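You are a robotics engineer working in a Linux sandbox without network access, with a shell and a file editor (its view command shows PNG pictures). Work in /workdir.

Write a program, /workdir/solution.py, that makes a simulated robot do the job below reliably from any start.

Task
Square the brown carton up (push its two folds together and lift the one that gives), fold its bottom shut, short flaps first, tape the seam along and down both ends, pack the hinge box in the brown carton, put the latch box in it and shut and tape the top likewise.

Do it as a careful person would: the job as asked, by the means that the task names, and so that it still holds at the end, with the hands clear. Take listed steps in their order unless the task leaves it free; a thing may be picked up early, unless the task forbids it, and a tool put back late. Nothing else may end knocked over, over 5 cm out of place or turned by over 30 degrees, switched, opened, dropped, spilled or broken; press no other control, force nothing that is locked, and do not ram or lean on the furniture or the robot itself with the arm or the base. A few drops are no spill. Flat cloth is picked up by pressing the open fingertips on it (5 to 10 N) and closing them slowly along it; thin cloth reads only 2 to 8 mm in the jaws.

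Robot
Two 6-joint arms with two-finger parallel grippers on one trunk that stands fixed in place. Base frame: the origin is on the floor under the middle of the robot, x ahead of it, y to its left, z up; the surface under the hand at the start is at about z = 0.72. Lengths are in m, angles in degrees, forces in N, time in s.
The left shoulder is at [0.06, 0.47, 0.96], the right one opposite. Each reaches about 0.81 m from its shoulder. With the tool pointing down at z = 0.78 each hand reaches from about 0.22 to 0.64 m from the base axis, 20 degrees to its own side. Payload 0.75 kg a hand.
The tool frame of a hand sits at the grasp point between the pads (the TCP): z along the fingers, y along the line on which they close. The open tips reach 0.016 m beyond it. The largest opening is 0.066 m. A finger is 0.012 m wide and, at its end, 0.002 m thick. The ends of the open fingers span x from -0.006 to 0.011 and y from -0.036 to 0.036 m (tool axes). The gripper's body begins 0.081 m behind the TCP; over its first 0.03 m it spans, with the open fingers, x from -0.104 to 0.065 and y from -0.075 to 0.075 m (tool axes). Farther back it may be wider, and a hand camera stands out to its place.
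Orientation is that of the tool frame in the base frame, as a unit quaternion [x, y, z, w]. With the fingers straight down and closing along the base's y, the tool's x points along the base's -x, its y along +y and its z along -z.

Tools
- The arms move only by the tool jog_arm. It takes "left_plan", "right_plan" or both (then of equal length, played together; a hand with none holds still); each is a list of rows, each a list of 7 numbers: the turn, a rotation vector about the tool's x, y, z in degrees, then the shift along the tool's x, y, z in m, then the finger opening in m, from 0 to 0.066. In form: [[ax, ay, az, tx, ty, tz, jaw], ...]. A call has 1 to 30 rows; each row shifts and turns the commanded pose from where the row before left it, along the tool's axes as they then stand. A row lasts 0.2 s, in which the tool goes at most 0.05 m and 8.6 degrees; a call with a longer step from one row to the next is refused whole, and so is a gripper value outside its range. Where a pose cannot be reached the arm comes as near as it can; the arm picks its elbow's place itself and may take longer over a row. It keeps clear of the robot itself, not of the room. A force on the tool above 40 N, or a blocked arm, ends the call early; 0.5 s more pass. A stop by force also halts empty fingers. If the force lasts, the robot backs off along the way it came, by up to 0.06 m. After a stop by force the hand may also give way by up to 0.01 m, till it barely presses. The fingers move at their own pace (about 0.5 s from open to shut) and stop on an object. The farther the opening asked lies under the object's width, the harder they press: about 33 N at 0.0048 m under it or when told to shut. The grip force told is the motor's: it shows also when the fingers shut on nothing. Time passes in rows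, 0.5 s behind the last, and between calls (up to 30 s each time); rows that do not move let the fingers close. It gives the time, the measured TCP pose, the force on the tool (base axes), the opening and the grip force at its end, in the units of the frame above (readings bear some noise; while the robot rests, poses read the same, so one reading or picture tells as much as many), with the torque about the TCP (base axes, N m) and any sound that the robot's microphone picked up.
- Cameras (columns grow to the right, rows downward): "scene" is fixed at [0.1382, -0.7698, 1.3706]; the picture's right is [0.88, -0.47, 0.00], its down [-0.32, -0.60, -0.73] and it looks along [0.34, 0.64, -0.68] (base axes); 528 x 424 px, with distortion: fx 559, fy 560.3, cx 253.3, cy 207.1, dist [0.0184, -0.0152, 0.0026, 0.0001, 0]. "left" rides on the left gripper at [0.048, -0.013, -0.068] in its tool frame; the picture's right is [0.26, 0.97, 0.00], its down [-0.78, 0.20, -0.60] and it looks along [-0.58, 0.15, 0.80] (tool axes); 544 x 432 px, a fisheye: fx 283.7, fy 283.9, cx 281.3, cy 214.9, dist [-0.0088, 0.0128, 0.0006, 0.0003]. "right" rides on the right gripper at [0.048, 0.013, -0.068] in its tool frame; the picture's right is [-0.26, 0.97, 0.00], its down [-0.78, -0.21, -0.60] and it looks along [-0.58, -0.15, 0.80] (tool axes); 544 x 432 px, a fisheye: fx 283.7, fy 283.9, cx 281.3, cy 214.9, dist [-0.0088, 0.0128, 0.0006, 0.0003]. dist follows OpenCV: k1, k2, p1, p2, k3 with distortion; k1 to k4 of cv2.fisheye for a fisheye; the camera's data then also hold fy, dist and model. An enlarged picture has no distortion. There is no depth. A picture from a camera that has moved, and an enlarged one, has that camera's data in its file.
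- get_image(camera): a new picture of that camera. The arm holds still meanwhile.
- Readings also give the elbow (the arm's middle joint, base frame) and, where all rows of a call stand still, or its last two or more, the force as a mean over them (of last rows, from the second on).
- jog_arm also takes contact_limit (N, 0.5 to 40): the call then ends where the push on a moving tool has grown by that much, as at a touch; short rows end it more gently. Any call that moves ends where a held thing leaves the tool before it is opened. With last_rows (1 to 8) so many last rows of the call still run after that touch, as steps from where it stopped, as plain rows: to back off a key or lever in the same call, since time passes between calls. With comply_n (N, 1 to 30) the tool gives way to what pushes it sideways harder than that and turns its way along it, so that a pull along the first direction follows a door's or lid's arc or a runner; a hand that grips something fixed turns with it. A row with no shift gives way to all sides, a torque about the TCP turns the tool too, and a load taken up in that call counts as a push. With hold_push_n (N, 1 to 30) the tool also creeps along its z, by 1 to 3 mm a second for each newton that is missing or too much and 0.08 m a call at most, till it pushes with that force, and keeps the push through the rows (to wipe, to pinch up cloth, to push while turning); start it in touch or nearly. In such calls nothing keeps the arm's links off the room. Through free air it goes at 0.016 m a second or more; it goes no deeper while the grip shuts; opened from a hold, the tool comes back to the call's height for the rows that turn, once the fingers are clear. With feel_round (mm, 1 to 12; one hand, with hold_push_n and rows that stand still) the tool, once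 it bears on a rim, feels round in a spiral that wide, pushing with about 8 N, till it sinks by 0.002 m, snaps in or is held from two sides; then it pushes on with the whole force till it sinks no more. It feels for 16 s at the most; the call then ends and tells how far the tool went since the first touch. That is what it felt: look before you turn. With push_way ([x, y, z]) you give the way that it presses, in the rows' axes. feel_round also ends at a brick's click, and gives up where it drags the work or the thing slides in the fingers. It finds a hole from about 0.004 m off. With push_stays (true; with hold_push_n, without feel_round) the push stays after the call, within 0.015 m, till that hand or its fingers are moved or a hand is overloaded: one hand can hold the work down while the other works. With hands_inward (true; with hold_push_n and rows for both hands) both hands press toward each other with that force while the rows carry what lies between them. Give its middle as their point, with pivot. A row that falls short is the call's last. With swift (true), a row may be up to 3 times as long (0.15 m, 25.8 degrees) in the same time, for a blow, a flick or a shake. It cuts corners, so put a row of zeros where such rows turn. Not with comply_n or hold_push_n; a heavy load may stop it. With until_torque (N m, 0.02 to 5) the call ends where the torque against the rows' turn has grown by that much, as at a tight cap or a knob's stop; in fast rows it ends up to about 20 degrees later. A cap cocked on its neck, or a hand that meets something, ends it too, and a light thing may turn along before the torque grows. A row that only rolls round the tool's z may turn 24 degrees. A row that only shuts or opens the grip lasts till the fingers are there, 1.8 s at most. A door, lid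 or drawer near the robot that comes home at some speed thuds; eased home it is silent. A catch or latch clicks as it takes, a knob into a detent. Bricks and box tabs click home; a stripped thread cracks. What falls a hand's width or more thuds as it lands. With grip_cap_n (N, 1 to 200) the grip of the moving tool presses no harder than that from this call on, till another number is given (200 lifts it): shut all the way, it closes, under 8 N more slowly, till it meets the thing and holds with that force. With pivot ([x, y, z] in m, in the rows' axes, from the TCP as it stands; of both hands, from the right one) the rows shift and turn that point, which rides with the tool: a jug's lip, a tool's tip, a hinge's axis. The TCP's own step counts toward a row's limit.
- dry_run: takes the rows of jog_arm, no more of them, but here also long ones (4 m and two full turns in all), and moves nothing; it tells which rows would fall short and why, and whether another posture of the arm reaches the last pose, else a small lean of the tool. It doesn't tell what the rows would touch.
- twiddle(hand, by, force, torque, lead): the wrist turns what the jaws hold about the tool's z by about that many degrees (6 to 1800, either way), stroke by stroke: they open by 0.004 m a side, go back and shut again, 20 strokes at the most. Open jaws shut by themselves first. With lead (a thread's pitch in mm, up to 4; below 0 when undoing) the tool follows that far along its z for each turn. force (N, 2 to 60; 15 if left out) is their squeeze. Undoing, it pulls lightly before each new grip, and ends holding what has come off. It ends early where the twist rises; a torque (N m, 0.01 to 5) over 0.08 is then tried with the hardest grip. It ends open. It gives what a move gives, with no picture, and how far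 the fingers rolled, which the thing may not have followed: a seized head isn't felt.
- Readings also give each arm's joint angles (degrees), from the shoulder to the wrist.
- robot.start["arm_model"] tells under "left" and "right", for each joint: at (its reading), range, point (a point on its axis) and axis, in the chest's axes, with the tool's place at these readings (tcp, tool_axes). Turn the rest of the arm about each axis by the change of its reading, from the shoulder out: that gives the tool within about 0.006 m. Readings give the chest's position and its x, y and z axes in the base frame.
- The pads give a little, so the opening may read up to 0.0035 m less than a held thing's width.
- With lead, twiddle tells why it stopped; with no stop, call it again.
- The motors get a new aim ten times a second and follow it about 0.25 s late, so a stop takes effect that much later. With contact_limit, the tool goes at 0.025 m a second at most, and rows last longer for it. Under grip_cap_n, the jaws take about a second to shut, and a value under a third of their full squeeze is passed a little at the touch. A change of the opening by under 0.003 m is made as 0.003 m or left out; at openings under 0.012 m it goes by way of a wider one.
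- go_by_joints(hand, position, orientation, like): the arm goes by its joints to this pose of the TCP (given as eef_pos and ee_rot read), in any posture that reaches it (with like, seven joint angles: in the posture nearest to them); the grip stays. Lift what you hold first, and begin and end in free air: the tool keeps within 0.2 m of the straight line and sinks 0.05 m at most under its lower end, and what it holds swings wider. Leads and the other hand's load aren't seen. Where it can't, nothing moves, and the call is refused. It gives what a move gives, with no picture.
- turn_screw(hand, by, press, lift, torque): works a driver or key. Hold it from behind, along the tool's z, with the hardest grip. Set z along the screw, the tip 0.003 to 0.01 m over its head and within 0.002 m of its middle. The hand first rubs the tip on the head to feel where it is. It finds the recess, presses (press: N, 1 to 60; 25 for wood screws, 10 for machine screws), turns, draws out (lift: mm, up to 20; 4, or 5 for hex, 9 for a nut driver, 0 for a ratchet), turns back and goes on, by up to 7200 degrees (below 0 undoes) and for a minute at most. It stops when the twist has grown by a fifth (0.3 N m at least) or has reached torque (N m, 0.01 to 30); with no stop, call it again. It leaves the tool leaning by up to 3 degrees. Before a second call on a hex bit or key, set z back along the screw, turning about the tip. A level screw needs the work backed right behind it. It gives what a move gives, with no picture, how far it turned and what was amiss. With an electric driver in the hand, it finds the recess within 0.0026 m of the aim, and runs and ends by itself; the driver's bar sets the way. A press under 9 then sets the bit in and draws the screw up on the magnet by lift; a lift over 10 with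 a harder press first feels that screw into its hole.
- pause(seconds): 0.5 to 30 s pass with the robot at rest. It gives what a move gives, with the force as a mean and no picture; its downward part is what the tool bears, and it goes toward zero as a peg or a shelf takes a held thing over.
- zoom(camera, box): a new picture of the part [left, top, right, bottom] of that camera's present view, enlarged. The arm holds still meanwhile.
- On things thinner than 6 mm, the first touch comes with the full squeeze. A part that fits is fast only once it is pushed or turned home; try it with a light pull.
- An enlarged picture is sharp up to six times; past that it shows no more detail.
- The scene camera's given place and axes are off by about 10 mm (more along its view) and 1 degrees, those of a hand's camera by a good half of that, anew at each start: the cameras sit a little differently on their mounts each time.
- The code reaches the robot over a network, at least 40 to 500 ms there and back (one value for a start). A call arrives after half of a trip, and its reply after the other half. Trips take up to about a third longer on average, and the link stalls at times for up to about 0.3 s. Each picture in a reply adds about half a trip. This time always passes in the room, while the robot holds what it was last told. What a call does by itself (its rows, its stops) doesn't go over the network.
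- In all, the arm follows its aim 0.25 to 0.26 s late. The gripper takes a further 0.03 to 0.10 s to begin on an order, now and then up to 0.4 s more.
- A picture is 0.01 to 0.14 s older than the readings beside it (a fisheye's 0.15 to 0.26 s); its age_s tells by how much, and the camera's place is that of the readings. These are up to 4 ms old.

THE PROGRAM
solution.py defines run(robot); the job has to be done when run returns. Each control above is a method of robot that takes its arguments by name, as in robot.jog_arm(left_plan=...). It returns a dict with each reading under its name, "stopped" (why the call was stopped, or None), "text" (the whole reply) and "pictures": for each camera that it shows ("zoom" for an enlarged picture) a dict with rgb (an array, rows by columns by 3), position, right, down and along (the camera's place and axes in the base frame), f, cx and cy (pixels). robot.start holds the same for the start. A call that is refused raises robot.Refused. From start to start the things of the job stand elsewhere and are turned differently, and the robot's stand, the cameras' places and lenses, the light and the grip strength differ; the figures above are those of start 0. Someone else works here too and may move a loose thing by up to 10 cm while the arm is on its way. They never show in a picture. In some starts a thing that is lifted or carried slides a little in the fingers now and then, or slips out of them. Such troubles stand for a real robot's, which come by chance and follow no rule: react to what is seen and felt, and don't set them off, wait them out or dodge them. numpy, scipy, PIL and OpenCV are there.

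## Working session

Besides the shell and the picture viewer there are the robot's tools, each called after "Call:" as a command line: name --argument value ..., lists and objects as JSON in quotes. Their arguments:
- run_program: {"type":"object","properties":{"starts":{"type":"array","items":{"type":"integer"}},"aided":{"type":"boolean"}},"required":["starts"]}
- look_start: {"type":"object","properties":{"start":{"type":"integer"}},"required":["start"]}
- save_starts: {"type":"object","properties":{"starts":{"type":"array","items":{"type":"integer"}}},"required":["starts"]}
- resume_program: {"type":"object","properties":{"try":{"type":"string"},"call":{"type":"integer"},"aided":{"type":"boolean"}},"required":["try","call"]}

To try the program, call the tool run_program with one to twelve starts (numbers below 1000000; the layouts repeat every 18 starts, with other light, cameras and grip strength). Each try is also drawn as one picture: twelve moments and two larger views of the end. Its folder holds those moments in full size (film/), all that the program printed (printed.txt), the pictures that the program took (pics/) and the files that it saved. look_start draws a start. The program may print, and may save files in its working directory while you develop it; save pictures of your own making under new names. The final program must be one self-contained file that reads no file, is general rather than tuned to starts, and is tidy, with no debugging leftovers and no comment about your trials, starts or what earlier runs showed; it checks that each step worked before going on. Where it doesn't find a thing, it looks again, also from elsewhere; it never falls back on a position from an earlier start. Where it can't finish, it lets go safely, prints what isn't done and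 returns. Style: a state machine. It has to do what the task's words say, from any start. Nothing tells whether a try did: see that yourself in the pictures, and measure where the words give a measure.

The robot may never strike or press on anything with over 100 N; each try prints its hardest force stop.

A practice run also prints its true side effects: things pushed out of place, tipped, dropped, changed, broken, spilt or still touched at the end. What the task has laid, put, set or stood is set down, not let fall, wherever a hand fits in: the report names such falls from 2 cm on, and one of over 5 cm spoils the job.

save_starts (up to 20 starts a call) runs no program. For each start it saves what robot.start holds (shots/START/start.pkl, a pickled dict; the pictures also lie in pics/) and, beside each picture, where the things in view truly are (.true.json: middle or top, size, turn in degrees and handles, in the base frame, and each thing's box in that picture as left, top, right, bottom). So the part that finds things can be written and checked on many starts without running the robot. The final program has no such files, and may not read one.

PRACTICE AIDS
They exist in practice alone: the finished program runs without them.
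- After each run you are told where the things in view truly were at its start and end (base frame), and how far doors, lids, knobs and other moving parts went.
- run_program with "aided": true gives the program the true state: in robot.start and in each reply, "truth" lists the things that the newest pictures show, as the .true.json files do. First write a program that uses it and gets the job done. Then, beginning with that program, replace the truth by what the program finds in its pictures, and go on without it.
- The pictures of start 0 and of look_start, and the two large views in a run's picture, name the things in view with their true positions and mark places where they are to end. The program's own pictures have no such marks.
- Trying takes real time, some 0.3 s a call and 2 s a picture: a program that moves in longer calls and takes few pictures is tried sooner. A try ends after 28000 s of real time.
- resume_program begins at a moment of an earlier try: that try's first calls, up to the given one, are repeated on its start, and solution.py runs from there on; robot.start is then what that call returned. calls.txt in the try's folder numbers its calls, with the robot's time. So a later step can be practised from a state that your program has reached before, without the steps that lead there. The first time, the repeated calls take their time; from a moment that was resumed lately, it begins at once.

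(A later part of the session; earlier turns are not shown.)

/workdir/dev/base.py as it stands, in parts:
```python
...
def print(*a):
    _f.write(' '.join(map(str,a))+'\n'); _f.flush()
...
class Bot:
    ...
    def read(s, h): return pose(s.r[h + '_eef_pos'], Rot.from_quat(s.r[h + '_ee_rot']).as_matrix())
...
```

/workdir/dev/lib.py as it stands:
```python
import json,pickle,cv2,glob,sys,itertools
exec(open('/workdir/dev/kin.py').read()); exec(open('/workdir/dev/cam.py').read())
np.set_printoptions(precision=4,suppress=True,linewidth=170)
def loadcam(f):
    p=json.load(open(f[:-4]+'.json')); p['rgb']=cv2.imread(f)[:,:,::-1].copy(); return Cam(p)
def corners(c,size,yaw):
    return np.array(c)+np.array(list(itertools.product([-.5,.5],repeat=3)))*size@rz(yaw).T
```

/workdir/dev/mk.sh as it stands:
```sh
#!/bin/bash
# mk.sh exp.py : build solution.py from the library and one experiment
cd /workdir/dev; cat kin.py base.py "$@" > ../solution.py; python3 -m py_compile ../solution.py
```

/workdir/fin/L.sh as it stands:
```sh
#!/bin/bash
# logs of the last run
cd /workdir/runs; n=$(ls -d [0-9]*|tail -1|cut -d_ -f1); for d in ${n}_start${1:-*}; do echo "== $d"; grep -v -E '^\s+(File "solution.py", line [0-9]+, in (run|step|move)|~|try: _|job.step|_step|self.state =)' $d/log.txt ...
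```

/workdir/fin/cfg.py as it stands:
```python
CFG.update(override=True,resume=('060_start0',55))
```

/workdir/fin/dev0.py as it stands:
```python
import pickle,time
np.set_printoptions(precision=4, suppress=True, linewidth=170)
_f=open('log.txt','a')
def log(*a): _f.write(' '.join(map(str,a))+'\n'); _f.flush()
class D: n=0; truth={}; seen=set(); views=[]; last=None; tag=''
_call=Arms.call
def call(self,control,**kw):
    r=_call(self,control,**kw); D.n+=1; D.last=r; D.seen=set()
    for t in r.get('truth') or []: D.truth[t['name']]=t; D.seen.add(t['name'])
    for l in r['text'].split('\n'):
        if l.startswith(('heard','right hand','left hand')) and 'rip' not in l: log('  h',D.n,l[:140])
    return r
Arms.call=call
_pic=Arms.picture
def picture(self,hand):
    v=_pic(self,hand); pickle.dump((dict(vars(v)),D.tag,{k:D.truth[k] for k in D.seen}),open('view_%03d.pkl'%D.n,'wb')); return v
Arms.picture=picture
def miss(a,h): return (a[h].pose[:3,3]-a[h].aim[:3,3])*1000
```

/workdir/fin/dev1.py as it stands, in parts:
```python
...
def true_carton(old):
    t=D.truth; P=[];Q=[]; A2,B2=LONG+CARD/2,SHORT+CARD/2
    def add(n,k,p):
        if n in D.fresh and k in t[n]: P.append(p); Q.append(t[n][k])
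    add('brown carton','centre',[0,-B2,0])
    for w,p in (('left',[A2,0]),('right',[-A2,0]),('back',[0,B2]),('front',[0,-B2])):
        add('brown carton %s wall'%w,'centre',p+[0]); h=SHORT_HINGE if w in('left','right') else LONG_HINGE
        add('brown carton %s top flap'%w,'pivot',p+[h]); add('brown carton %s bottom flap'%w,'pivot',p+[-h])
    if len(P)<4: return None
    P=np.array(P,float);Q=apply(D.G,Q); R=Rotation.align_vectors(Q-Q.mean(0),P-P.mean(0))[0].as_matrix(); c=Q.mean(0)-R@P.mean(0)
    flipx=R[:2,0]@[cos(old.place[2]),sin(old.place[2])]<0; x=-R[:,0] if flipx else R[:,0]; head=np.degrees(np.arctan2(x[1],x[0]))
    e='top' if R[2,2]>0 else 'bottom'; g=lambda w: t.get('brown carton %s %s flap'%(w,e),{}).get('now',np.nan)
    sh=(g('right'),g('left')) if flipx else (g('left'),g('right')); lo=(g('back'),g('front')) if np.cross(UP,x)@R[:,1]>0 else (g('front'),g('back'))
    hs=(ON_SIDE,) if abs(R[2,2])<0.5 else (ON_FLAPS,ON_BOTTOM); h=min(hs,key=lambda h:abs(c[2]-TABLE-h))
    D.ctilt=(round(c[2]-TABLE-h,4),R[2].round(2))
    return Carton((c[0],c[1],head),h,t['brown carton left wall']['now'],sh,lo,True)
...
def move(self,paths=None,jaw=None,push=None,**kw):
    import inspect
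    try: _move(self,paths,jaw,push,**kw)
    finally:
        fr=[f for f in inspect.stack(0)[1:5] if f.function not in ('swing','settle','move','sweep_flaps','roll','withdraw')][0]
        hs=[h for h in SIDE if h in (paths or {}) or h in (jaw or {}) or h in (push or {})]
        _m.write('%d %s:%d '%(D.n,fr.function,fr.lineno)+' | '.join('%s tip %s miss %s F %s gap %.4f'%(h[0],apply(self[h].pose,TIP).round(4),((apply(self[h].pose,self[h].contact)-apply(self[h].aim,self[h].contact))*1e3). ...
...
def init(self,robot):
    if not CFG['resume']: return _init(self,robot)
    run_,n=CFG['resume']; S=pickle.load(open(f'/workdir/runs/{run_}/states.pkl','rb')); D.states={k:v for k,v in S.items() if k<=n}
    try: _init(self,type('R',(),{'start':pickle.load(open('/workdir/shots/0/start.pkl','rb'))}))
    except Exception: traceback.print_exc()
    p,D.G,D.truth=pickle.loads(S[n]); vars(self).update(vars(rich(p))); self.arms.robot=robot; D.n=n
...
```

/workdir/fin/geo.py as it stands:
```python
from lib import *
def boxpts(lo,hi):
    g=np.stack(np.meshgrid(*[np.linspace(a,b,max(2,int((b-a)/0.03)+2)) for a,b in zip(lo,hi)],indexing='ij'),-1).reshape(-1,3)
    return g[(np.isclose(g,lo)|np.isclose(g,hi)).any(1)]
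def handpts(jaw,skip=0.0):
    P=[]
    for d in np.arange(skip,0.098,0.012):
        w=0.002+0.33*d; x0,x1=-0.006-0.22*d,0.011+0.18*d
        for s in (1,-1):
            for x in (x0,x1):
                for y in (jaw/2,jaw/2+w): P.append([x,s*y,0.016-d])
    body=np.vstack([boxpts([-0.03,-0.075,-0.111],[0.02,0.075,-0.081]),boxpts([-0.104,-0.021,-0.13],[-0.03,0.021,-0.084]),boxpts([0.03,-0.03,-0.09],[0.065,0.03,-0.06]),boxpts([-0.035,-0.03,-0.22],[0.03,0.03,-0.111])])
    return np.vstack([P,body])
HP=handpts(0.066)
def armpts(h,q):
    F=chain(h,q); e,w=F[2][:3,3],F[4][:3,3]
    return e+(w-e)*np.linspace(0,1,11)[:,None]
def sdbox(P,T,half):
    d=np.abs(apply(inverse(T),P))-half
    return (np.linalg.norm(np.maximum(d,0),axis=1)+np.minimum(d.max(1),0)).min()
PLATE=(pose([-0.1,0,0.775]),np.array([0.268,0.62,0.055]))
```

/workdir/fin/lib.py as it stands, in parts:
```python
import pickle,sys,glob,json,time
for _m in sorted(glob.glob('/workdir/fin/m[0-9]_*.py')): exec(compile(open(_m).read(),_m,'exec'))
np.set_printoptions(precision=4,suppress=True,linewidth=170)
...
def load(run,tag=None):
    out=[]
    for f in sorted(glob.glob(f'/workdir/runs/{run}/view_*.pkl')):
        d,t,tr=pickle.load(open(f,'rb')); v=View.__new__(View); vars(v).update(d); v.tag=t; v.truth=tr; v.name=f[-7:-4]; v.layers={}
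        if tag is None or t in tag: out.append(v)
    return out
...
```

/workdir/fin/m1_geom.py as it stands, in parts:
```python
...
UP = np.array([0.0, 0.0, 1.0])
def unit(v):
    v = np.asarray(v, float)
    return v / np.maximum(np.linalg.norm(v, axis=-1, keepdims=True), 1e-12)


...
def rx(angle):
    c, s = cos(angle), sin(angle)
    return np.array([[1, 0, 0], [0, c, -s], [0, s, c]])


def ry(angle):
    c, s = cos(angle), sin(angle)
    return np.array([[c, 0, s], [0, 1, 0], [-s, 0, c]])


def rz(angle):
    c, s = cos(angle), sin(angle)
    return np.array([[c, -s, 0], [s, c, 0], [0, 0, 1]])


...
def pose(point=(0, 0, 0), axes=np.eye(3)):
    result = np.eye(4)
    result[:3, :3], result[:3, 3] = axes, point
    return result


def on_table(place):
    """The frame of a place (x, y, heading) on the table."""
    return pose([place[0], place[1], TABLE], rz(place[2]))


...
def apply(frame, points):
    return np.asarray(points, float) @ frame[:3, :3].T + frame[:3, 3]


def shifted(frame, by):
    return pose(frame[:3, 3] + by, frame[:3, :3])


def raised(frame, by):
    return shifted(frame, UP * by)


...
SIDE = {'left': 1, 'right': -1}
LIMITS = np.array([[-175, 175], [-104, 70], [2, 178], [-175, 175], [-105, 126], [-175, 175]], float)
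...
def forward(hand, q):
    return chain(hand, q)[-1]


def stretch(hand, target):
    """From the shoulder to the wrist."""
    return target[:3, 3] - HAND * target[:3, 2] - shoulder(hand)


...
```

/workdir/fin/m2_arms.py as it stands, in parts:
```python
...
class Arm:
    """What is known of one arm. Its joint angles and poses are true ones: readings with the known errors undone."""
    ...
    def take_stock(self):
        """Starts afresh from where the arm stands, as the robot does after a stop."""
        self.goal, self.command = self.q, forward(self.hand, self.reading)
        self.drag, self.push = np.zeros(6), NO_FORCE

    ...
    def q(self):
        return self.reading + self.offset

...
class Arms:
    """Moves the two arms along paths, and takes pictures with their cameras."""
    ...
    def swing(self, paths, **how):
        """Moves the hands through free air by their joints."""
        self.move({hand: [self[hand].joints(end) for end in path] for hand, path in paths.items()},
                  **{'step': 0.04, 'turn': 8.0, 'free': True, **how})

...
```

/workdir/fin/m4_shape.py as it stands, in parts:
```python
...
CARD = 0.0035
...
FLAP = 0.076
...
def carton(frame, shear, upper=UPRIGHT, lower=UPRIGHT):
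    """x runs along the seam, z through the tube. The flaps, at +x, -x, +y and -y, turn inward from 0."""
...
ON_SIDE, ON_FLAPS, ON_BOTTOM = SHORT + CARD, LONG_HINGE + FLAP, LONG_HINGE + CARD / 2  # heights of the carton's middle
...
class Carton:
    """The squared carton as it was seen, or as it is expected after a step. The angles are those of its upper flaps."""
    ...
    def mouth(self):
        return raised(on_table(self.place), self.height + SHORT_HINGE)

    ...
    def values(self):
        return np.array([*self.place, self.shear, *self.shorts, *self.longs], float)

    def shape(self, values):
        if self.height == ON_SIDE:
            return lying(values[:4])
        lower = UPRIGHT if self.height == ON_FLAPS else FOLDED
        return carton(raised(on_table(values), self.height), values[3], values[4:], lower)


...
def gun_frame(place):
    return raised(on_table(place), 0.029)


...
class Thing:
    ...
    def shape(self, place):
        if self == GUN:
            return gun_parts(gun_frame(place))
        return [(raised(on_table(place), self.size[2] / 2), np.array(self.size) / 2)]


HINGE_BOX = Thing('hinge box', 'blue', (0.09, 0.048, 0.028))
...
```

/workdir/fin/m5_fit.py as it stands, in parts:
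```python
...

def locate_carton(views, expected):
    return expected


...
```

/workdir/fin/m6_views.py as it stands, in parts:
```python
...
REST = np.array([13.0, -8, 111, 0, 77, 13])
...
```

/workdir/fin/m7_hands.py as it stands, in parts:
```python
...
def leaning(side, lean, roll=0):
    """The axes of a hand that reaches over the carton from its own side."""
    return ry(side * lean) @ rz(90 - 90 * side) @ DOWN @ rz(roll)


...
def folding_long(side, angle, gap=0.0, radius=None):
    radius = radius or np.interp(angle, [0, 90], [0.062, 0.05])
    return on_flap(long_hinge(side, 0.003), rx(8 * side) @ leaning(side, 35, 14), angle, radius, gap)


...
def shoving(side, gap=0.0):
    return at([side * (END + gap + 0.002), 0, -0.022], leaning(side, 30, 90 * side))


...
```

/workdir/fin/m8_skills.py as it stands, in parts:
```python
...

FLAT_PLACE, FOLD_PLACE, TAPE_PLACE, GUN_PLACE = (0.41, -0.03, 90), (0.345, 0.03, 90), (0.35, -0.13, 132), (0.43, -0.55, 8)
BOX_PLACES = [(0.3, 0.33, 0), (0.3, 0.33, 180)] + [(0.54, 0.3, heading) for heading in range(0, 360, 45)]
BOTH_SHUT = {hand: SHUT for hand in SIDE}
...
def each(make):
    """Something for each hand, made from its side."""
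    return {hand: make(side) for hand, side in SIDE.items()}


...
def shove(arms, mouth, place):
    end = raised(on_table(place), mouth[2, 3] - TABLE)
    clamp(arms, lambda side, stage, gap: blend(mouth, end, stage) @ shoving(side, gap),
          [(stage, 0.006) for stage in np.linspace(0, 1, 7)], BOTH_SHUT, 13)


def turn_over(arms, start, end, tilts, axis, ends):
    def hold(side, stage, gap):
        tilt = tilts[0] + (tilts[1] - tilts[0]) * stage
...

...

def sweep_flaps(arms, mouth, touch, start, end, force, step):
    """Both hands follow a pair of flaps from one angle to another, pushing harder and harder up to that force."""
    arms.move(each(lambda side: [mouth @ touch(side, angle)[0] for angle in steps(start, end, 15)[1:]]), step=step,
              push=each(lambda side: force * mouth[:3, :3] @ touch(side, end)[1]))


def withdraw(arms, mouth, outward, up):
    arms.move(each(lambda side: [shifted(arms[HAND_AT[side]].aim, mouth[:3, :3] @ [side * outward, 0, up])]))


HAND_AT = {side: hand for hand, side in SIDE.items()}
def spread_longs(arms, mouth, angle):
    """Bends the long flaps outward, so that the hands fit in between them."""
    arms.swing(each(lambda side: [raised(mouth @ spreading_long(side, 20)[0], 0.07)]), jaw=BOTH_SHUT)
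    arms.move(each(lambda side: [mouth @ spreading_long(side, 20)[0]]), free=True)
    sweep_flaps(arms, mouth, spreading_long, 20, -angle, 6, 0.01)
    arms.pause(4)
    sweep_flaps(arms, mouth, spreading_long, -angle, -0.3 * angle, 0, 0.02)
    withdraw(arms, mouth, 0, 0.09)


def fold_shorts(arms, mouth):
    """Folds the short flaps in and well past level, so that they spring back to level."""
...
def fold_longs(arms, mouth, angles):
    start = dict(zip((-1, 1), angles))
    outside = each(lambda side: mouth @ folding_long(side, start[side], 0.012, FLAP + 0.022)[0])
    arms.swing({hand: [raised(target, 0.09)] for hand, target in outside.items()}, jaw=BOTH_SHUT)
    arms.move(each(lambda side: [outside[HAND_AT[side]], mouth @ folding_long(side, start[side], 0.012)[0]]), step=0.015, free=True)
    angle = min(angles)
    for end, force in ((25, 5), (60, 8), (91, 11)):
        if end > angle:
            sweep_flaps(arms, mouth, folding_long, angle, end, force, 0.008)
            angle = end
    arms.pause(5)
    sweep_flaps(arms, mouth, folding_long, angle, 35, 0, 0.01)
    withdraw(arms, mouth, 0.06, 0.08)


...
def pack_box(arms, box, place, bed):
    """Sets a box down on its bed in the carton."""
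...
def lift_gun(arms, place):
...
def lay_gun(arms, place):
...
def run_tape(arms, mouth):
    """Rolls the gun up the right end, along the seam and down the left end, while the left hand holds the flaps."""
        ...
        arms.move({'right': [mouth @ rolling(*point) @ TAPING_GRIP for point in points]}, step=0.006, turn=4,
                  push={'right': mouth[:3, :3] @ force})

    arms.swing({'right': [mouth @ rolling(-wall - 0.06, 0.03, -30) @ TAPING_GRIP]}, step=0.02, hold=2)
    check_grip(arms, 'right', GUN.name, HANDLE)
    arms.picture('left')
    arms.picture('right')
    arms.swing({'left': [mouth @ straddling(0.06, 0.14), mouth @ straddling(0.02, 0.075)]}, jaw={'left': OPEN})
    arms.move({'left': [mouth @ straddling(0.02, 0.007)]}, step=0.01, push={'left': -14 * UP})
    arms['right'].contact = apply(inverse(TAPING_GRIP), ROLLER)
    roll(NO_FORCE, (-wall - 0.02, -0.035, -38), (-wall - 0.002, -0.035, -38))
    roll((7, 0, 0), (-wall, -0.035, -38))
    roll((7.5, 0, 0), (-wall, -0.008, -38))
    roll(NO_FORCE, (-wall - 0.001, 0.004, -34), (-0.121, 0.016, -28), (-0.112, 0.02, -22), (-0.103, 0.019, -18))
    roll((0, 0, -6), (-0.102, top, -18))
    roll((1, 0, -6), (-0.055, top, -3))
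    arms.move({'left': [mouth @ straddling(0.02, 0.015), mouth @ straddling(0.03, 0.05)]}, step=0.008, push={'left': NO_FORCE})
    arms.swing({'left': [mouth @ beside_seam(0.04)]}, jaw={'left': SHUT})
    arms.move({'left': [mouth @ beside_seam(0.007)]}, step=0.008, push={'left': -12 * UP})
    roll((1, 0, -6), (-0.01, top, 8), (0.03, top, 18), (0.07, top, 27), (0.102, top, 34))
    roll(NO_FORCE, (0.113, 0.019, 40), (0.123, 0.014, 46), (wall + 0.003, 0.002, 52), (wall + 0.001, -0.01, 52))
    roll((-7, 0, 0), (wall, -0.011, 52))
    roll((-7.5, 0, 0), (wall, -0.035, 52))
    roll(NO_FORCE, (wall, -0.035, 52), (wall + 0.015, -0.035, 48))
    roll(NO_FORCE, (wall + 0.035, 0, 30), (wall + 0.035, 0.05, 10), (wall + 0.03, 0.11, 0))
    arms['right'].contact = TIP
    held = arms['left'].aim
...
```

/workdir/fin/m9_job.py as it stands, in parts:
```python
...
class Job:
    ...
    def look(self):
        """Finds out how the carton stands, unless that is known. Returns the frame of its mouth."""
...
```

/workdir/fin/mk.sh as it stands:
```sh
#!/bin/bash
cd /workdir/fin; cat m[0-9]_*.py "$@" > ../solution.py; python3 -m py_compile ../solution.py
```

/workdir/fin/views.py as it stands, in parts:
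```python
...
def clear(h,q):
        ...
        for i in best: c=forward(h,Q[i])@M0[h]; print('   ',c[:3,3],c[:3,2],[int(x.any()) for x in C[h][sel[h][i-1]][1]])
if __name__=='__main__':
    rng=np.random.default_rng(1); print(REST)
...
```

```bash
cd /workdir/fin; export OMP_NUM_THREADS=1 OPENBLAS_NUM_THREADS=1
python3 - <<'E'
s=open('m8_skills.py').read()
s=s.replace("""    arms.swing({hand: [raised(target, 0.09)] for hand, target in outside.items()}, jaw=BOTH_SHUT)
""","""    arms.swing(each(lambda side: [shifted(outside[HAND_AT[side]], mouth[:3, :3] @ [side * 0.06, 0, 0.035])]), jaw=BOTH_SHUT)
""")
open('m8_skills.py','w').write(s)
E
cat > sim.py <<'E'
# kinematic check of the skills: reach, limits, clearance
import pickle,sys,glob,inspect
src=''.join(open(m).read() for m in sorted(glob.glob('/workdir/fin/m[0-9]_*.py'))); exec(compile(src,'sol','exec'))
exec(open('/workdir/fin/geo.py').read().replace('from lib import *',''))
np.set_printoptions(precision=3,suppress=True,linewidth=170)
class Fake:
    class Refused(Exception): pass
    start=pickle.load(open('/workdir/shots/0/start.pkl','rb'))
REC=[]
def call(self,control,**kw): return {'stopped':None}
Arms.call=call; Arms.picture=lambda s,h: None
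_row=Arm.row
def row(self,q,push):
    r=_row(self,q,push); self.reading=q.copy()
    fr=[f for f in inspect.stack(0)[1:7] if f.function not in ('swing','settle','move','sweep_flaps','roll','withdraw','<listcomp>')][0]
    REC.append((fr.function+':%d'%fr.lineno,self.hand,q.copy(),self.jaw,any(f.function=='swing' for f in inspect.stack(0)[1:5]))); return r
Arm.row=row
confirm=lambda *a: None; check_grip=lambda *a: None; locate=lambda t,v,about=None: about
def report(name,obst=(),swings=()):
    o=name
    for h in SIDE:
        R=[r for r in REC if r[1]==h]
        if not R: continue
        d=[np.linalg.norm(stretch(h,forward(h,r[2]))) for r in R]; m=[np.minimum(r[2]-LIMITS[:,0],LIMITS[:,1]-r[2]).min() for r in R]; q5=[r[2][4] for r in R]
        P=[apply(forward(h,r[2]),handpts(r[3])) for r in R]
        c=[min(sdbox(p,*b) for b in (PLATE,*obst)) for p in P]
        sw=[(min(sdbox(p,*b) for b in swings),r[0]) for p,r in zip(P,R) if r[4] and swings] or [(9,'')]
        o+='\n    %s reach %.3f %s | limit %.0f %s | q5 %.0f | clear %.3f %s | swing %.3f %s'%(h[0],max(d),R[np.argmax(d)][0],min(m),R[np.argmin(m)][0],min(q5),min(c),R[np.argmin(c)][0],*min(sw))
    print(o); REC.clear()
LEAF=(pose([0.72,-0.2,0.72],ry(20)),np.array([0.13,0.35,0.28]))
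OB=[LEAF,(gun_frame(GUN_PLACE),np.array([0.154,0.063,0.029]))]
BX=[(raised(on_table((0.3,0.33,0)),0.017),np.array([0.058,0.025,0.017])),(raised(on_table((0.54,0.3,0)),0.017),np.array([0.06,0.06,0.017]))]
def trial(name,c,f,ob=OB+BX,after=None):
    job=Job(Fake()); a=job.arms; job.carton=c; globals()['locate_carton']=lambda v,e:e
    for arm in a.arm.values(): arm.reading=REST.copy(); arm.take_stock()
    try:
        job.look(); REC.clear(); f(a,c); report(name,ob,c.shape(c.values)); job.carton=after or c; job.look(); report('  look',ob,job.carton.shape(job.carton.values))
    except StepFailed as e: print(name,'FAILED',e,REC[-1][:3] if REC else ''); REC.clear()
if __name__=='__main__':
    d=np.array(eval(sys.argv[1])); F,T=tuple(FOLD_PLACE+d),tuple(TAPE_PLACE+d*0.6)
    L=Carton(tuple(np.array((0.41,0.045,90))+d),ON_SIDE)
    trial('square',L,lambda a,c: (setattr(a,'x',0)),after=L)
    trial('stand',L,lambda a,c: turn_over(a,c.place,FOLD_PLACE,(-90,0),(-0.017,0),(-ON_FLAPS,ON_FLAPS)),after=Carton(FOLD_PLACE,ON_FLAPS))
    for H,sp in ((ON_FLAPS,50),(ON_BOTTOM,72)):
        C=Carton(F,H,longs=(24-sp,24-sp)); S=replace(C,shorts=(86,86)); K=replace(S,longs=(53,53))
        trial('spread',Carton(F,H),lambda a,c: spread_longs(a,c.mouth,sp),after=C)
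        trial('shorts',C,lambda a,c: fold_shorts(a,c.mouth),after=S)
        trial('longs',S,lambda a,c: fold_longs(a,c.mouth,c.longs),after=K)
        trial('shove',K,lambda a,c: shove(a,c.mouth,TAPE_PLACE),after=replace(K,place=T))
        trial('tape',replace(K,place=T),lambda a,c: (a.swing({'right':[REST]}),lift_gun(a,GUN_PLACE),run_tape(a,c.mouth),lay_gun(a,GUN_PLACE),a.swing({'right':[REST]})),ob=[LEAF]+BX)
    trial('flip',Carton(F,ON_FLAPS,shorts=(90,90),longs=(90,90)),lambda a,c: turn_over(a,c.place,FOLD_PLACE,(0,-180),(0,-0.0145),(-ON_FLAPS,ON_BOTTOM+CARD/2)),after=Carton(FOLD_PLACE,ON_BOTTOM))
    for p in ((0.3,0.33,0),(0.54,0.3,0),(0.54,0.3,45),(0.54,0.3,90),(0.54,0.3,135)):
        trial('pack %s'%(p,),C,lambda a,c: (a.swing({h:[REST] for h in SIDE}),pack_box(a,HINGE_BOX,p,on_table(c.place)@pose([0,-0.005,CARD],rz(-90)))),ob=OB)
E
python3 sim.py "(0.02,-0.015,0)"
```

```text
square
  look
    l reach 0.467 look:1329 | limit 46 look:1329 | q5 80 | clear 0.194 look:1329 | swing 0.152 look:1329
    r reach 0.491 look:1329 | limit 49 look:1329 | q5 77 | clear 0.156 look:1329 | swing 0.154 look:1329
stand
    l reach 0.463 clamp:1037 | limit 40 clamp:1040 | q5 39 | clear 0.085 clamp:1040 | swing 0.097 clamp:1037
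    r reach 0.481 clamp:1037 | limit 15 clamp:1040 | q5 62 | clear 0.067 clamp:1039 | swing 0.065 clamp:1037
  look
    l reach 0.445 look:1329 | limit 43 look:1329 | q5 59 | clear 0.234 look:1329 | swing 0.060 look:1329
    r reach 0.472 look:1329 | limit 46 look:1329 | q5 63 | clear 0.189 look:1329 | swing 0.044 look:1329
spread
    l reach 0.586 spread_longs:1083 | limit 27 spread_longs:1080 | q5 58 | clear 0.122 spread_longs:1080 | swing 0.045 spread_longs:1078
    r reach 0.515 spread_longs:1078 | limit 41 spread_longs:1083 | q5 42 | clear 0.123 spread_longs:1080 | swing 0.045 spread_longs:1078
  look
    l reach 0.581 look:1329 | limit 34 look:1329 | q5 81 | clear 0.184 look:1329 | swing 0.074 look:1329
    r reach 0.508 look:1329 | limit 45 look:1329 | q5 63 | clear 0.213 look:1329 | swing 0.067 look:1329
shorts
    l reach 0.450 fold_shorts:1088 | limit 44 fold_shorts:1091 | q5 42 | clear 0.156 fold_shorts:1091 | swing 0.069 fold_shorts:1088
    r reach 0.471 fold_shorts:1091 | limit 41 fold_shorts:1091 | q5 43 | clear 0.156 fold_shorts:1091 | swing 0.069 fold_shorts:1088
  look
    l reach 0.453 look:1329 | limit 44 look:1329 | q5 60 | clear 0.236 look:1329 | swing 0.087 look:1329
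    r reach 0.469 look:1329 | limit 45 look:1329 | q5 60 | clear 0.226 look:1329 | swing 0.087 look:1329
longs
    l reach 0.601 fold_longs:1101 | limit 16 fold_longs:1101 | q5 53 | clear 0.096 fold_longs:1101 | swing 0.049 fold_longs:1100
    r reach 0.465 fold_longs:1100 | limit 12 fold_longs:1101 | q5 30 | clear 0.123 fold_longs:1101 | swing 0.044 fold_longs:1100
  look
    l reach 0.516 look:1329 | limit 44 look:1329 | q5 72 | clear 0.199 look:1329 | swing 0.080 look:1329
    r reach 0.469 look:1329 | limit 40 look:1329 | q5 49 | clear 0.217 look:1329 | swing 0.081 look:1329
shove
    l reach 0.486 clamp:1045 | limit 42 clamp:1043 | q5 25 | clear 0.078 clamp:1044 | swing 0.089 clamp:1037
    r reach 0.543 clamp:1045 | limit 25 clamp:1045 | q5 40 | clear 0.086 clamp:1044 | swing 0.089 clamp:1037
  look
    l reach 0.536 look:1329 | limit 54 look:1329 | q5 57 | clear 0.178 look:1329 | swing 0.102 look:1329
    r reach 0.542 look:1329 | limit 17 look:1329 | q5 102 | clear 0.106 look:1329 | swing 0.086 look:1329
tape
    l reach 0.562 run_tape:1233 | limit 24 run_tape:1243 | q5 33 | clear 0.097 run_tape:1224 | swing -0.002 run_tape:1233
    r reach 0.527 run_tape:1236 | limit 20 <lambda>:50 | q5 27 | clear 0.037 leave_gun:1181 | swing 0.064 lay_gun:1203
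  look
    l reach 0.553 look:1329 | limit 35 look:1329 | q5 71 | clear 0.182 look:1329 | swing 0.067 look:1329
    r reach 0.532 look:1329 | limit 17 look:1329 | q5 80 | clear 0.126 look:1329 | swing 0.113 look:1329
spread
    l reach 0.562 spread_longs:1083 | limit 20 spread_longs:1080 | q5 48 | clear 0.080 spread_longs:1080 | swing 0.045 spread_longs:1078
    r reach 0.486 spread_longs:1078 | limit 41 spread_longs:1079 | q5 27 | clear 0.065 spread_longs:1080 | swing 0.045 spread_longs:1078
  look
    l reach 0.555 look:1329 | limit 34 look:1329 | q5 68 | clear 0.153 look:1329 | swing 0.080 look:1329
    r reach 0.472 look:1329 | limit 53 look:1329 | q5 50 | clear 0.143 look:1329 | swing 0.067 look:1329
shorts
    l reach 0.441 fold_shorts:1091 | limit 36 fold_shorts:1091 | q5 33 | clear 0.118 fold_shorts:1091 | swing 0.069 fold_shorts:1088
    r reach 0.463 fold_shorts:1091 | limit 33 fold_shorts:1091 | q5 34 | clear 0.124 fold_shorts:1091 | swing 0.069 fold_shorts:1088
  look
    l reach 0.425 look:1329 | limit 53 look:1329 | q5 49 | clear 0.189 look:1329 | swing 0.111 look:1329
    r reach 0.441 look:1329 | limit 54 look:1329 | q5 49 | clear 0.189 look:1329 | swing 0.111 look:1329
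longs
    l reach 0.599 fold_longs:1101 | limit 7 fold_longs:1101 | q5 46 | clear 0.036 fold_longs:1101 | swing 0.042 fold_longs:1100
    r reach 0.444 fold_longs:1105 | limit 14 fold_longs:1101 | q5 14 | clear 0.031 fold_longs:1101 | swing 0.034 fold_longs:1100
  look
    l reach 0.488 look:1329 | limit 46 look:1329 | q5 62 | clear 0.173 look:1329 | swing 0.080 look:1329
    r reach 0.441 look:1329 | limit 48 look:1329 | q5 37 | clear 0.159 look:1329 | swing 0.081 look:1329
shove
    l reach 0.456 clamp:1042 | limit 32 clamp:1044 | q5 13 | clear 0.004 clamp:1044 | swing 0.089 clamp:1037
    r reach 0.515 clamp:1045 | limit 29 clamp:1044 | q5 31 | clear 0.060 clamp:1044 | swing 0.089 clamp:1037
  look
    l reach 0.511 look:1329 | limit 52 look:1329 | q5 45 | clear 0.111 look:1329 | swing 0.103 look:1329
    r reach 0.518 look:1329 | limit 22 look:1329 | q5 91 | clear 0.071 look:1329 | swing 0.086 look:1329
tape
    l reach 0.550 run_tape:1233 | limit 18 run_tape:1243 | q5 25 | clear 0.055 run_tape:1224 | swing -0.002 run_tape:1233
    r reach 0.511 run_tape:1236 | limit 25 <lambda>:50 | q5 22 | clear 0.037 leave_gun:1181 | swing 0.101 lay_gun:1203
  look
    l reach 0.534 look:1329 | limit 31 look:1329 | q5 62 | clear 0.156 look:1329 | swing 0.067 look:1329
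    r reach 0.518 look:1329 | limit 22 look:1329 | q5 79 | clear 0.082 look:1329 | swing 0.142 look:1329
flip
    l reach 0.449 clamp:1037 | limit 44 clamp:1043 | q5 35 | clear 0.053 clamp:1044 | swing 0.098 clamp:1037
    r reach 0.461 clamp:1037 | limit 19 clamp:1042 | q5 63 | clear 0.100 clamp:1042 | swing 0.087 clamp:1037
  look
    l reach 0.404 look:1329 | limit 53 look:1329 | q5 51 | clear 0.186 look:1329 | swing 0.069 look:1329
    r reach 0.432 look:1329 | limit 53 look:1329 | q5 64 | clear 0.152 look:1329 | swing 0.051 look:1329
pack (0.3, 0.33, 0)
    l reach 0.565 pack_box:1160 | limit 13 take_box:1133 | q5 39 | clear 0.046 take_box:1133 | swing 0.034 pack_box:1153
    r reach 0.433 <lambda>:53 | limit 49 <lambda>:53 | q5 73 | clear 0.209 <lambda>:53 | swing 0.141 <lambda>:53
  look
    l reach 0.550 look:1329 | limit 37 look:1329 | q5 73 | clear 0.188 look:1329 | swing 0.059 look:1329
    r reach 0.441 look:1329 | limit 50 look:1329 | q5 72 | clear 0.209 look:1329 | swing 0.123 look:1329
pack (0.54, 0.3, 0)
    l reach 0.565 pack_box:1160 | limit 18 pack_box:1158 | q5 36 | clear 0.092 pack_box:1153 | swing 0.038 pack_box:1153
    r reach 0.433 <lambda>:53 | limit 49 <lambda>:53 | q5 73 | clear 0.209 <lambda>:53 | swing 0.141 <lambda>:53
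  look
    l reach 0.550 look:1329 | limit 37 look:1329 | q5 73 | clear 0.188 look:1329 | swing 0.059 look:1329
    r reach 0.441 look:1329 | limit 50 look:1329 | q5 72 | clear 0.209 look:1329 | swing 0.123 look:1329
pack (0.54, 0.3, 45)
    l reach 0.565 pack_box:1160 | limit 18 pack_box:1158 | q5 48 | clear 0.089 take_box:1133 | swing 0.037 pack_box:1153
    r reach 0.433 <lambda>:53 | limit 49 <lambda>:53 | q5 73 | clear 0.209 <lambda>:53 | swing 0.141 <lambda>:53
  look
    l reach 0.550 look:1329 | limit 37 look:1329 | q5 73 | clear 0.188 look:1329 | swing 0.059 look:1329
    r reach 0.441 look:1329 | limit 50 look:1329 | q5 72 | clear 0.209 look:1329 | swing 0.123 look:1329
pack (0.54, 0.3, 90)
    l reach 0.565 pack_box:1160 | limit 18 pack_box:1158 | q5 53 | clear 0.089 take_box:1131 | swing 0.035 pack_box:1153
    r reach 0.433 <lambda>:53 | limit 49 <lambda>:53 | q5 73 | clear 0.209 <lambda>:53 | swing 0.141 <lambda>:53
  look
    l reach 0.550 look:1329 | limit 37 look:1329 | q5 73 | clear 0.188 look:1329 | swing 0.059 look:1329
    r reach 0.441 look:1329 | limit 50 look:1329 | q5 72 | clear 0.209 look:1329 | swing 0.123 look:1329
pack (0.54, 0.3, 135)
    l reach 0.565 pack_box:1160 | limit 18 pack_box:1158 | q5 37 | clear 0.079 take_box:1133 | swing 0.034 pack_box:1153
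    r reach 0.433 <lambda>:53 | limit 49 <lambda>:53 | q5 73 | clear 0.209 <lambda>:53 | swing 0.141 <lambda>:53
  look
    l reach 0.550 look:1329 | limit 37 look:1329 | q5 73 | clear 0.188 look:1329 | swing 0.059 look:1329
    r reach 0.441 look:1329 | limit 50 look:1329 | q5 72 | clear 0.209 look:1329 | swing 0.123 look:1329
```

```bash
cd /workdir/fin; export OMP_NUM_THREADS=1 OPENBLAS_NUM_THREADS=1
python3 - <<'E'
s=open('m8_skills.py').read()
s=s.replace("folding_long(side, start[side], 0.012, FLAP + 0.022)","folding_long(side, start[side], 0.016, FLAP + 0.006)").replace("withdraw(arms, mouth, 0, 0.09)","withdraw(arms, mouth, 0.03, 0.08)").replace("(0.35, -0.13, 132)","(0.355, -0.13, 132)")
s=s.replace("mouth[:3, :3] @ [side * 0.06, 0, 0.035]","mouth[:3, :3] @ [side * 0.05, 0, 0.045]")
s=s.replace("""    arms.move(each(lambda side: [outside[HAND_AT[side]], mouth @ folding_long(side, start[side], 0.012)[0]]), step=0.015, free=True)
""","""    arms.move({hand: [target] for hand, target in outside.items()}, step=0.015, free=True)
""")
s=s.replace("push={'left': -14 * UP}","push={'left': -11 * UP}").replace("push={'left': -12 * UP}","push={'left': -9 * UP}")
open('m8_skills.py','w').write(s)
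s=open('m7_hands.py').read()
s=s.replace("rx(8 * side) @ leaning(side, 35, 14)","rx(side * np.interp(angle, [-10, 30], [0, 8])) @ leaning(side, 36, 14)").replace("leaning(side, 30, 90 * side)","leaning(side, 26, 90 * side)")
open('m7_hands.py','w').write(s)
E
python3 sim.py "(0.02,-0.015,0)" | grep -A2 -E "^(longs|shove)"; echo "CFG.update(override=True,resume=('062_start0',161))" > cfg.py; ./mk.sh dev0.py dev1.py
```

```text
longs
    l reach 0.573 fold_longs:1101 | limit 27 fold_longs:1101 | q5 53 | clear 0.105 fold_longs:1101 | swing 0.042 fold_longs:1100
    r reach 0.466 fold_longs:1100 | limit 23 fold_longs:1101 | q5 30 | clear 0.130 fold_longs:1101 | swing 0.040 fold_longs:1100
--
shove
    l reach 0.501 clamp:1045 | limit 40 clamp:1043 | q5 32 | clear 0.085 clamp:1044 | swing 0.089 clamp:1037
    r reach 0.546 clamp:1045 | limit 26 clamp:1045 | q5 42 | clear 0.087 clamp:1044 | swing 0.089 clamp:1037
--
longs
    l reach 0.569 fold_longs:1101 | limit 18 fold_longs:1101 | q5 45 | clear 0.052 fold_longs:1101 | swing 0.033 fold_longs:1100
    r reach 0.441 fold_longs:1105 | limit 38 fold_longs:1100 | q5 20 | clear 0.042 fold_longs:1101 | swing 0.031 fold_longs:1100
--
shove
    l reach 0.470 clamp:1042 | limit 33 clamp:1043 | q5 20 | clear 0.013 clamp:1044 | swing 0.089 clamp:1037
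    r reach 0.517 clamp:1045 | limit 30 clamp:1044 | q5 33 | clear 0.061 clamp:1044 | swing 0.089 clamp:1037
```

Call:
resume_program --try "062_start0" --call 161 --aided true

```text
start 0: the program ran to its end; ended at 710 s after 170 calls; force stops 0; side effects: none; picture: runs/063_start0/film.png
truly, at the start (base frame, m): brown carton middle [0.32, -0.135, 0.722], turned -90.0 degrees; hinge box middle [0.394, 0.201, 0.734], turned -170.0 degrees; brown carton inside top [0.28, -0.135, 0.798], turned -90.0 degrees; latch box middle [0.444, 0.1, 0.737], turned 175.0 degrees; brown carton left wall middle [0.32, -0.1, 0.728], turned to 2.0 degrees (shut 90.0, open 0.0); brown carton left top flap middle [0.4, -0.1, 0.728], turned to 0.0 degrees (shut 90.0, open 0.0); brown carton left bottom flap middle [0.24, -0.1, 0.728], turned to 0.0 degrees (shut 90.0, open 0.0); brown carton front top flap middle [0.404, -0.135, 0.722], turned to 0.0 degrees (shut 90.0, open 0.0); brown carton front bottom flap middle [0.236, -0.135, 0.722], turned to 0.0 degrees (shut 90.0, open 0.0); brown carton back wall middle [0.32, -0.285, 0.731], turned to 178.0 degrees (shut 90.0, open 0.0); brown carton back top flap middle [0.404, -0.285, 0.731], turned to 0.0 degrees (shut 90.0, open 0.0); brown carton back bottom flap middle [0.236, -0.285, 0.731], turned to 0.0 degrees (shut 90.0, open 0.0); brown carton right wall middle [0.32, -0.32, 0.724], turned to 2.0 degrees (shut 90.0, open 0.0); brown carton right top flap middle [0.4, -0.32, 0.724], turned to -0.0 degrees (shut 90.0, open 0.0); brown carton right bottom flap middle [0.24, -0.32, 0.724], turned to -0.0 degrees (shut 90.0, open 0.0); leaflet middle [0.699, -0.21, 0.853], turned -90.0 degrees
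truly, at the end (base frame, m): brown carton middle [0.423, 0.027, 0.767], turned -91.0 degrees; latch box middle [0.543, 0.297, 0.737], turned 180.0 degrees; brown carton left top flap middle [0.348, 0.141, 0.847], turned to 0.0 degrees (shut 90.0, open 0.0); folding rule middle [0.73, 0.26, 0.737], turned -92.0 degrees; brown carton left wall middle [0.348, 0.141, 0.767], turned to 89.8 degrees (shut 90.0, open 0.0); brown carton front top flap middle [0.448, 0.027, 0.841], turned to -42.7 degrees (shut 90.0, open 0.0); brown carton left bottom flap middle [0.347, 0.102, 0.725], turned to 89.7 degrees (shut 90.0, open 0.0); red tape gun middle [0.426, -0.557, 0.749], turned 8.0 degrees; brown carton right top flap middle [0.344, -0.083, 0.847], turned to 0.6 degrees (shut 90.0, open 0.0); brown carton back bottom flap middle [0.307, 0.029, 0.722], turned to 90.0 degrees (shut 90.0, open 0.0); brown carton back wall middle [0.269, 0.03, 0.767], turned to 90.2 degrees (shut 90.0, open 0.0); brown carton back top flap middle [0.243, 0.031, 0.841], turned to -42.0 degrees (shut 90.0, open 0.0); brown carton right wall middle [0.343, -0.083, 0.767], turned to 89.8 degrees (shut 90.0, open 0.0); leaflet middle [0.699, -0.21, 0.853], turned -90.0 degrees
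truly, parts that move: brown carton left wall turns from 90 (shut) to 0 (open) degrees: 2 at the start, 2 to 135 on the way, 89.8 at the end; brown carton left top flap turns from 90 (shut) to 0 (open) degrees: 0 at the start, 0 to 0 on the way, 0 at the end; brown carton left bottom flap turns from 90 (shut) to 0 (open) degrees: 0 at the start, 0 to 144.4 on the way, 89.7 at the end; brown carton front top flap turns from 90 (shut) to 0 (open) degrees: 0 at the start, -76.7 to 2.5 on the way, -42.7 at the end; brown carton front bottom flap turns from 90 (shut) to 0 (open) degrees: 0 at the start, -40.8 to 90.8 on the way, 90.1 at the end; brown carton back wall turns from 90 (shut) to 0 (open) degrees: 178 at the start, 45 to 178 on the way, 90.2 at the end; brown carton back top flap turns from 90 (shut) to 0 (open) degrees: 0 at the start, -75.6 to 3.7 on the way, -42 at the end; brown carton back bottom flap turns from 90 (shut) to 0 (open) degrees: 0 at the start, -51.3 to 90.8 on the way, 90 at the end
= take_box(arms, box, place, [bed], tilts=(14,), along=0.014)
                ~~~~~~~~^^^^^^^^^^^^^^^^^^^^^^^^^^^^^^^^^^^^^^^^^^^^^^^^^^^
  File "solution.py", line 1128, in take_box
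    raise StepFailed(f'the {box.name} is not where it was')
<run_path>.StepFailed: the latch box is not where it was
```

```bash
cd /workdir/fin; ./L.sh
```

```text
== 063_start0
[161] FOLD_LONGS/bottom t=
[169] FOLD_LONGS/bottom t=366.8
172   true x 0.3429 y 0.0309 h 88.0 z 0.121 sh 90.2 S 87 87 L 52 52 -0.0002 [ 0. -0. -1.]
[172] TAPE/bottom t=
184   true x 0.3547 y -0.1302 h 132.1 z 0.121 sh 89.9 S 87 87 L 52 52 -0.0002 [ 0.  0. -1.]
187   locate tape gun [ 0.428 -0.552  8.213] true [ 0.429 -0.552  7.47 ] z 0.749 tilt 0 err -0.3 -0.0 0.7
189   confirm tape gun [82 82]
  h 218 heard: snap
[228] TAPE/bottom t=514.1
231   true x 0.3562 y -0.1263 h 132.5 z 0.121 sh 89.8 S 90 90 L 90 90 -0.0002 [ 0.  0. -1.]
[231] TURN_OVER/bottom t=
243   true x 0.3446 y 0.0306 h 89.7 z 0.121 sh 89.8 S 90 90 L 90 90 -0.0002 [ 0. -0. -1.]
[253] TURN_OVER/bottom t=566.2
256   true x 0.3881 y 0.0286 h 86.3 z 0.079 sh 89.8 S 0 1 L 1 1 0.0001 [0. 1. 0.]
268   true x 0.3450 y 0.0316 h 90.1 z 0.079 sh 89.8 S 0 1 L 1 1 0.0001 [0. 1. 0.]
[278] TURN_OVER/bottom t=614.6
281   true x 0.3874 y 0.0275 h 86.5 z 0.047 sh 89.8 S 0 1 L 1 1 0.0002 [-0.  0.  1.]
[281] SPREAD/top t=
293   true x 0.3469 y 0.0307 h 89.9 z 0.047 sh 89.8 S 0 1 L 1 1 0.0003 [-0.  0.  1.]
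[299] SPREAD/top t=652.0
302   true x 0.3458 y 0.0314 h 89.4 z 0.047 sh 89.8 S 0 1 L -42 -43 0.0001 [ 0. -0.  1.]
[302] PACK/top t=
306   locate hinge box [0.302 0.331 0.221] true [   0.301    0.331 -179.53 ] z 0.734 tilt 0 err 0.7 -0.2 -0.2
308   locate hinge box [0.301 0.331 0.379] true [   0.301    0.331 -179.53 ] z 0.734 tilt 0 err -0.3 -0.4 -0.1
[322] PACK/top t=
325   true x 0.3458 y 0.0314 h 89.4 z 0.047 sh 89.8 S 0 1 L -42 -43 0.0001 [ 0. -0.  1.]
329   locate latch box [0.54  0.301 0.059] true [   0.541    0.301 -179.53 ] z 0.737 tilt 0 err -0.2 -0.0 -0.4
331   locate latch box None true [   0.541    0.301 -179.53 ] z 0.737 tilt 0
Traceback (most recent call last):
  File "solution.py", line 1440, in pack
    pack_box(self.arms, box, self.places[box], bed)
  File "solution.py", line 1150, in pack_box
    take, put = take_box(arms, box, place, [bed], tilts=(14,), along=0.014)
  File "solution.py", line 1128, in take_box
    raise StepFailed(f'the {box.name} is not where it was')
<run_path>.StepFailed: the latch box is not where it was
```

```bash
cd /workdir/runs/063_start0; grep -E "^(24[4-9]|25[0-3]) " moves.txt | cut -c1-220; sed -n 244,253p calls.txt; ls film pics | head -60
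```

```text
244 clamp:1037 l tip [0.345  0.1815 0.9783] miss [-0.4  0.9  1.3] F [1. 1. 6.] gap 0.0000 | r tip [ 0.3444 -0.1194  0.9767] miss [ 0.6  0.6 -0.3] F [1. 0. 4.] gap 0.0660
245 clamp:1038 l tip [0.3433 0.1664 0.8271] miss [-2.1 -1.2  0.1] F [ 2. -0.  5.] gap 0.0000 | r tip [ 0.3442 -0.1061  0.8291] miss [0.3 0.9 2.1] F [-4. -3.  5.] gap 0.0660
246 clamp:1039 l tip [0.3448 0.1483 0.8259] miss [-0.4  0.7 -1.1] F [-6.  6.  4.] gap 0.0000 | r tip [ 0.3444 -0.087   0.8255] miss [ 0.4 -0.  -1.5] F [-5. -3.  5.] gap 0.0660
247 clamp:1040 l tip [0.3477 0.1453 0.8274] miss [ 2.5 -0.3  0.4] F [-6. 15.  5.] gap 0.0000 | r tip [ 0.3439 -0.0847  0.8261] miss [-0.1  0.3 -0.9] F [ -2. -12.   1.] gap 0.0660
248 clamp:1041 l tip [0.3464 0.1454 0.8368] miss [ 1.2 -0.2 -2.2] F [ 1.  8. -9.] gap 0.0000 | r tip [ 0.3415 -0.0835  0.8415] miss [-2.5  1.5  2.5] F [  5.  -6. -10.] gap 0.0660
250 clamp:1042 l tip [0.3514 0.1448 0.8012] miss [ 6.4 -0.2  5.7] F [ 3. 10.  8.] gap 0.0000 | r tip [ 0.3524 -0.0843  0.8084] miss [ 7.4  1.3 12.9] F [  2. -13.  11.] gap 0.0660
251 clamp:1043 l tip [0.3506 0.1451 0.7888] miss [5.6 0.1 5.3] F [-1. 13.  8.] gap 0.0000 | r tip [ 0.3533 -0.0839  0.7976] miss [ 8.3  1.7 14.1] F [ -5. -16.  14.] gap 0.0660
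252 clamp:1044 l tip [0.3464 0.1689 0.7829] miss [ 1.4 -1.1 -0.6] F [ 7. -4. -9.] gap 0.0000 | r tip [ 0.346  -0.1099  0.7845] miss [1.  0.7 1. ] F [  6.   4. -11.] gap 0.0660
253 clamp:1045 l tip [0.3451 0.1784 0.9316] miss [ 0.1 -1.6 -1.9] F [ 0. -2. -7.] gap 0.0000 | r tip [ 0.3444 -0.121   0.9337] miss [-0.6 -0.4  0.2] F [ 7.  4. -7.] gap 0.0660
244 542.7 s jog_arm
245 544.6 s jog_arm
246 546.0 s jog_arm
247 547.3 s jog_arm
248 548.6 s jog_arm
249 555.5 s jog_arm
250 561.1 s jog_arm
251 562.6 s jog_arm
252 564.3 s jog_arm
253 566.2 s jog_arm
film:
00_108s.png
01_133s.png
02_159s.png
03_188s.png
04_226s.png
05_271s.png
06_324s.png
07_384s.png
08_457s.png
09_543s.png
10_636s.png
11_710s.png

pics:
198_right.json
198_right.png
209_left.json
209_left.png
210_right.json
210_right.png
222_left.json
222_left.png
223_right.json
223_right.png
226_right.json
226_right.png
229_right.json
229_right.png
236_right.json
236_right.png
238_left.json
238_left.png
239_right.json
239_right.png
274_left.json
274_left.png
275_right.json
275_right.png
286_left.json
286_left.png
287_right.json
287_right.png
300_left.json
300_left.png
301_right.json
301_right.png
313_left.json
313_left.png
314_right.json
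314_right.png
327_left.json
327_left.png
328_right.json
328_right.png
339_left.json
339_left.png
340_right.json
340_right.png
349_left.json
```

View /workdir/runs/063_start0/film.png

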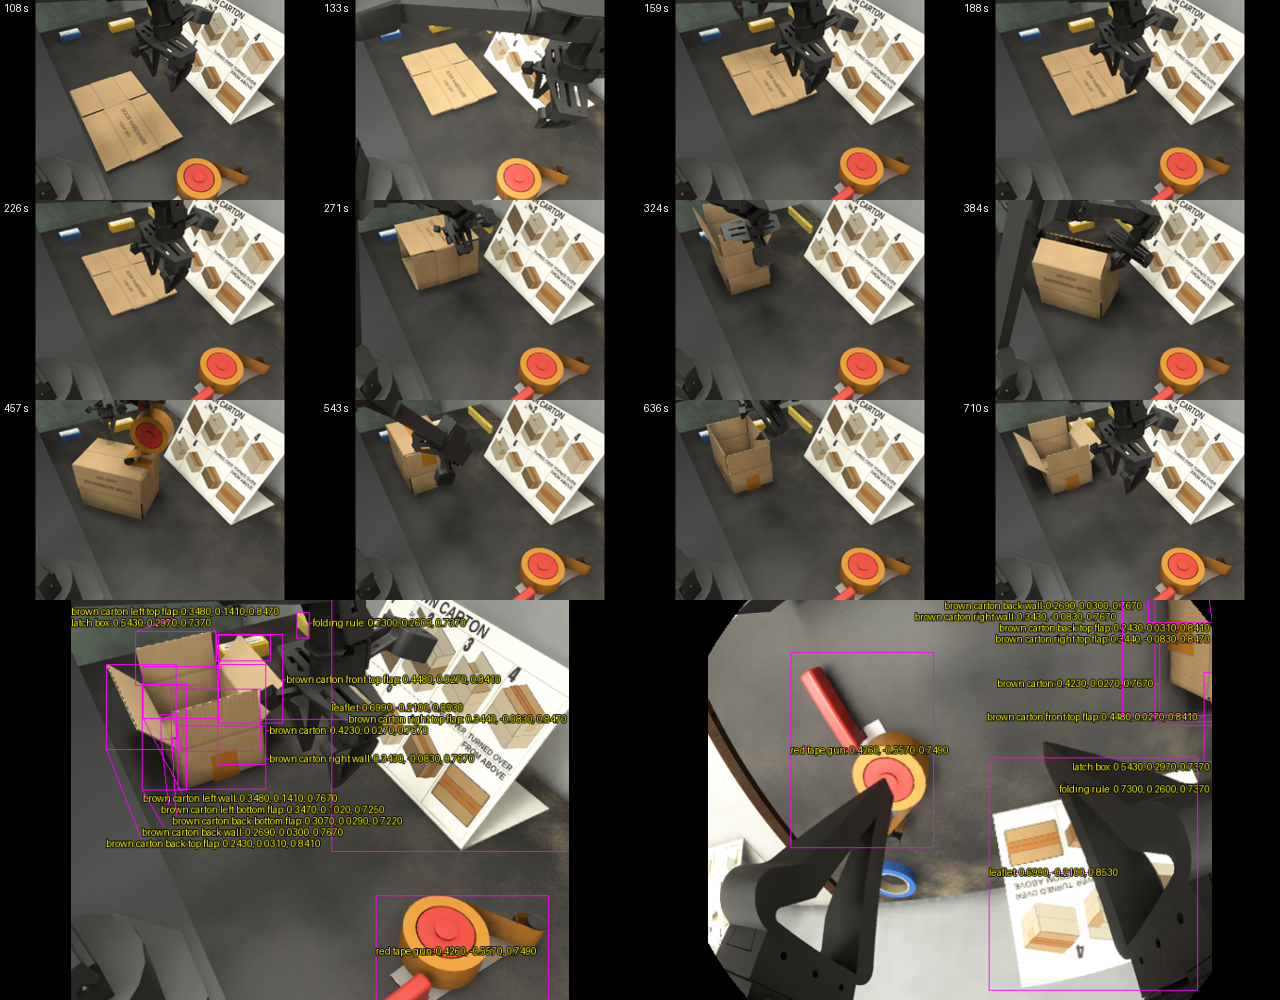

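```bash
cd /workdir/fin; cat > x3.py <<'E'
def tsay(arms,tag,n):
    r=arms.call('get_image',camera='scene'); cv2.imwrite('v%d.png'%n,r['pictures']['scene']['rgb'][:,:,::-1]); D.fresh=D.seen; c=true_carton(Carton(FOLD_PLACE,ON_FLAPS)); R=D.R
    log(tag,'tilt %.0f'%np.degrees(np.arctan2(R[0,2],-R[2,2])),D.c.round(3),miss(arms,'left').round(0),miss(arms,'right').round(0),D.prev['left_wrist_force'],D.prev['right_wrist_force'],D.prev['right_finger_gap'])
_clamp=clamp
def clamp(arms, hold, way, jaw, force):
    if len(way)<10: return _clamp(arms,hold,way,jaw,force)
    def through(*points): return each(lambda side: [raised(hold(side, stage, gap), lift) for stage, gap, lift in points])
    def inward(stage): return each(lambda side: force * unit(hold(side, stage, 0)[:3, 3] - hold(side, stage, 0.01)[:3, 3]))
    arms.swing(through((0, 0.035, 0.15)), jaw=jaw)
    arms.move(through((0, 0.022, 0)), free=True)
    arms.move(through((0, 0.002, 0)), step=0.008, free=True)
    arms.move(through(*[(0, 0, 0)] * 3), push=inward(0))
    arms.move(through((way[0][0], 0, way[0][1])), step=0.004); D.prev=D.last; tsay(arms,0,0)
    for i in range(1,len(way),2):
        arms.move(through(*[(stage, 0, lift) for stage, lift in way[i:i+2]]), step=0.013, turn=4.5, push=inward(1)); D.prev=D.last; tsay(arms,round(way[i:i+2][-1][0]*180),i//2+1)
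    raise RuntimeError('end')
E
sed -i 's/    D.ctilt=/    D.R=R; D.c=c; D.ctilt=/' dev1.py
echo "CFG.update(override=True,resume=('063_start0',231))" > cfg.py; ./mk.sh dev0.py dev1.py x3.py
```

```text
(no output)
```

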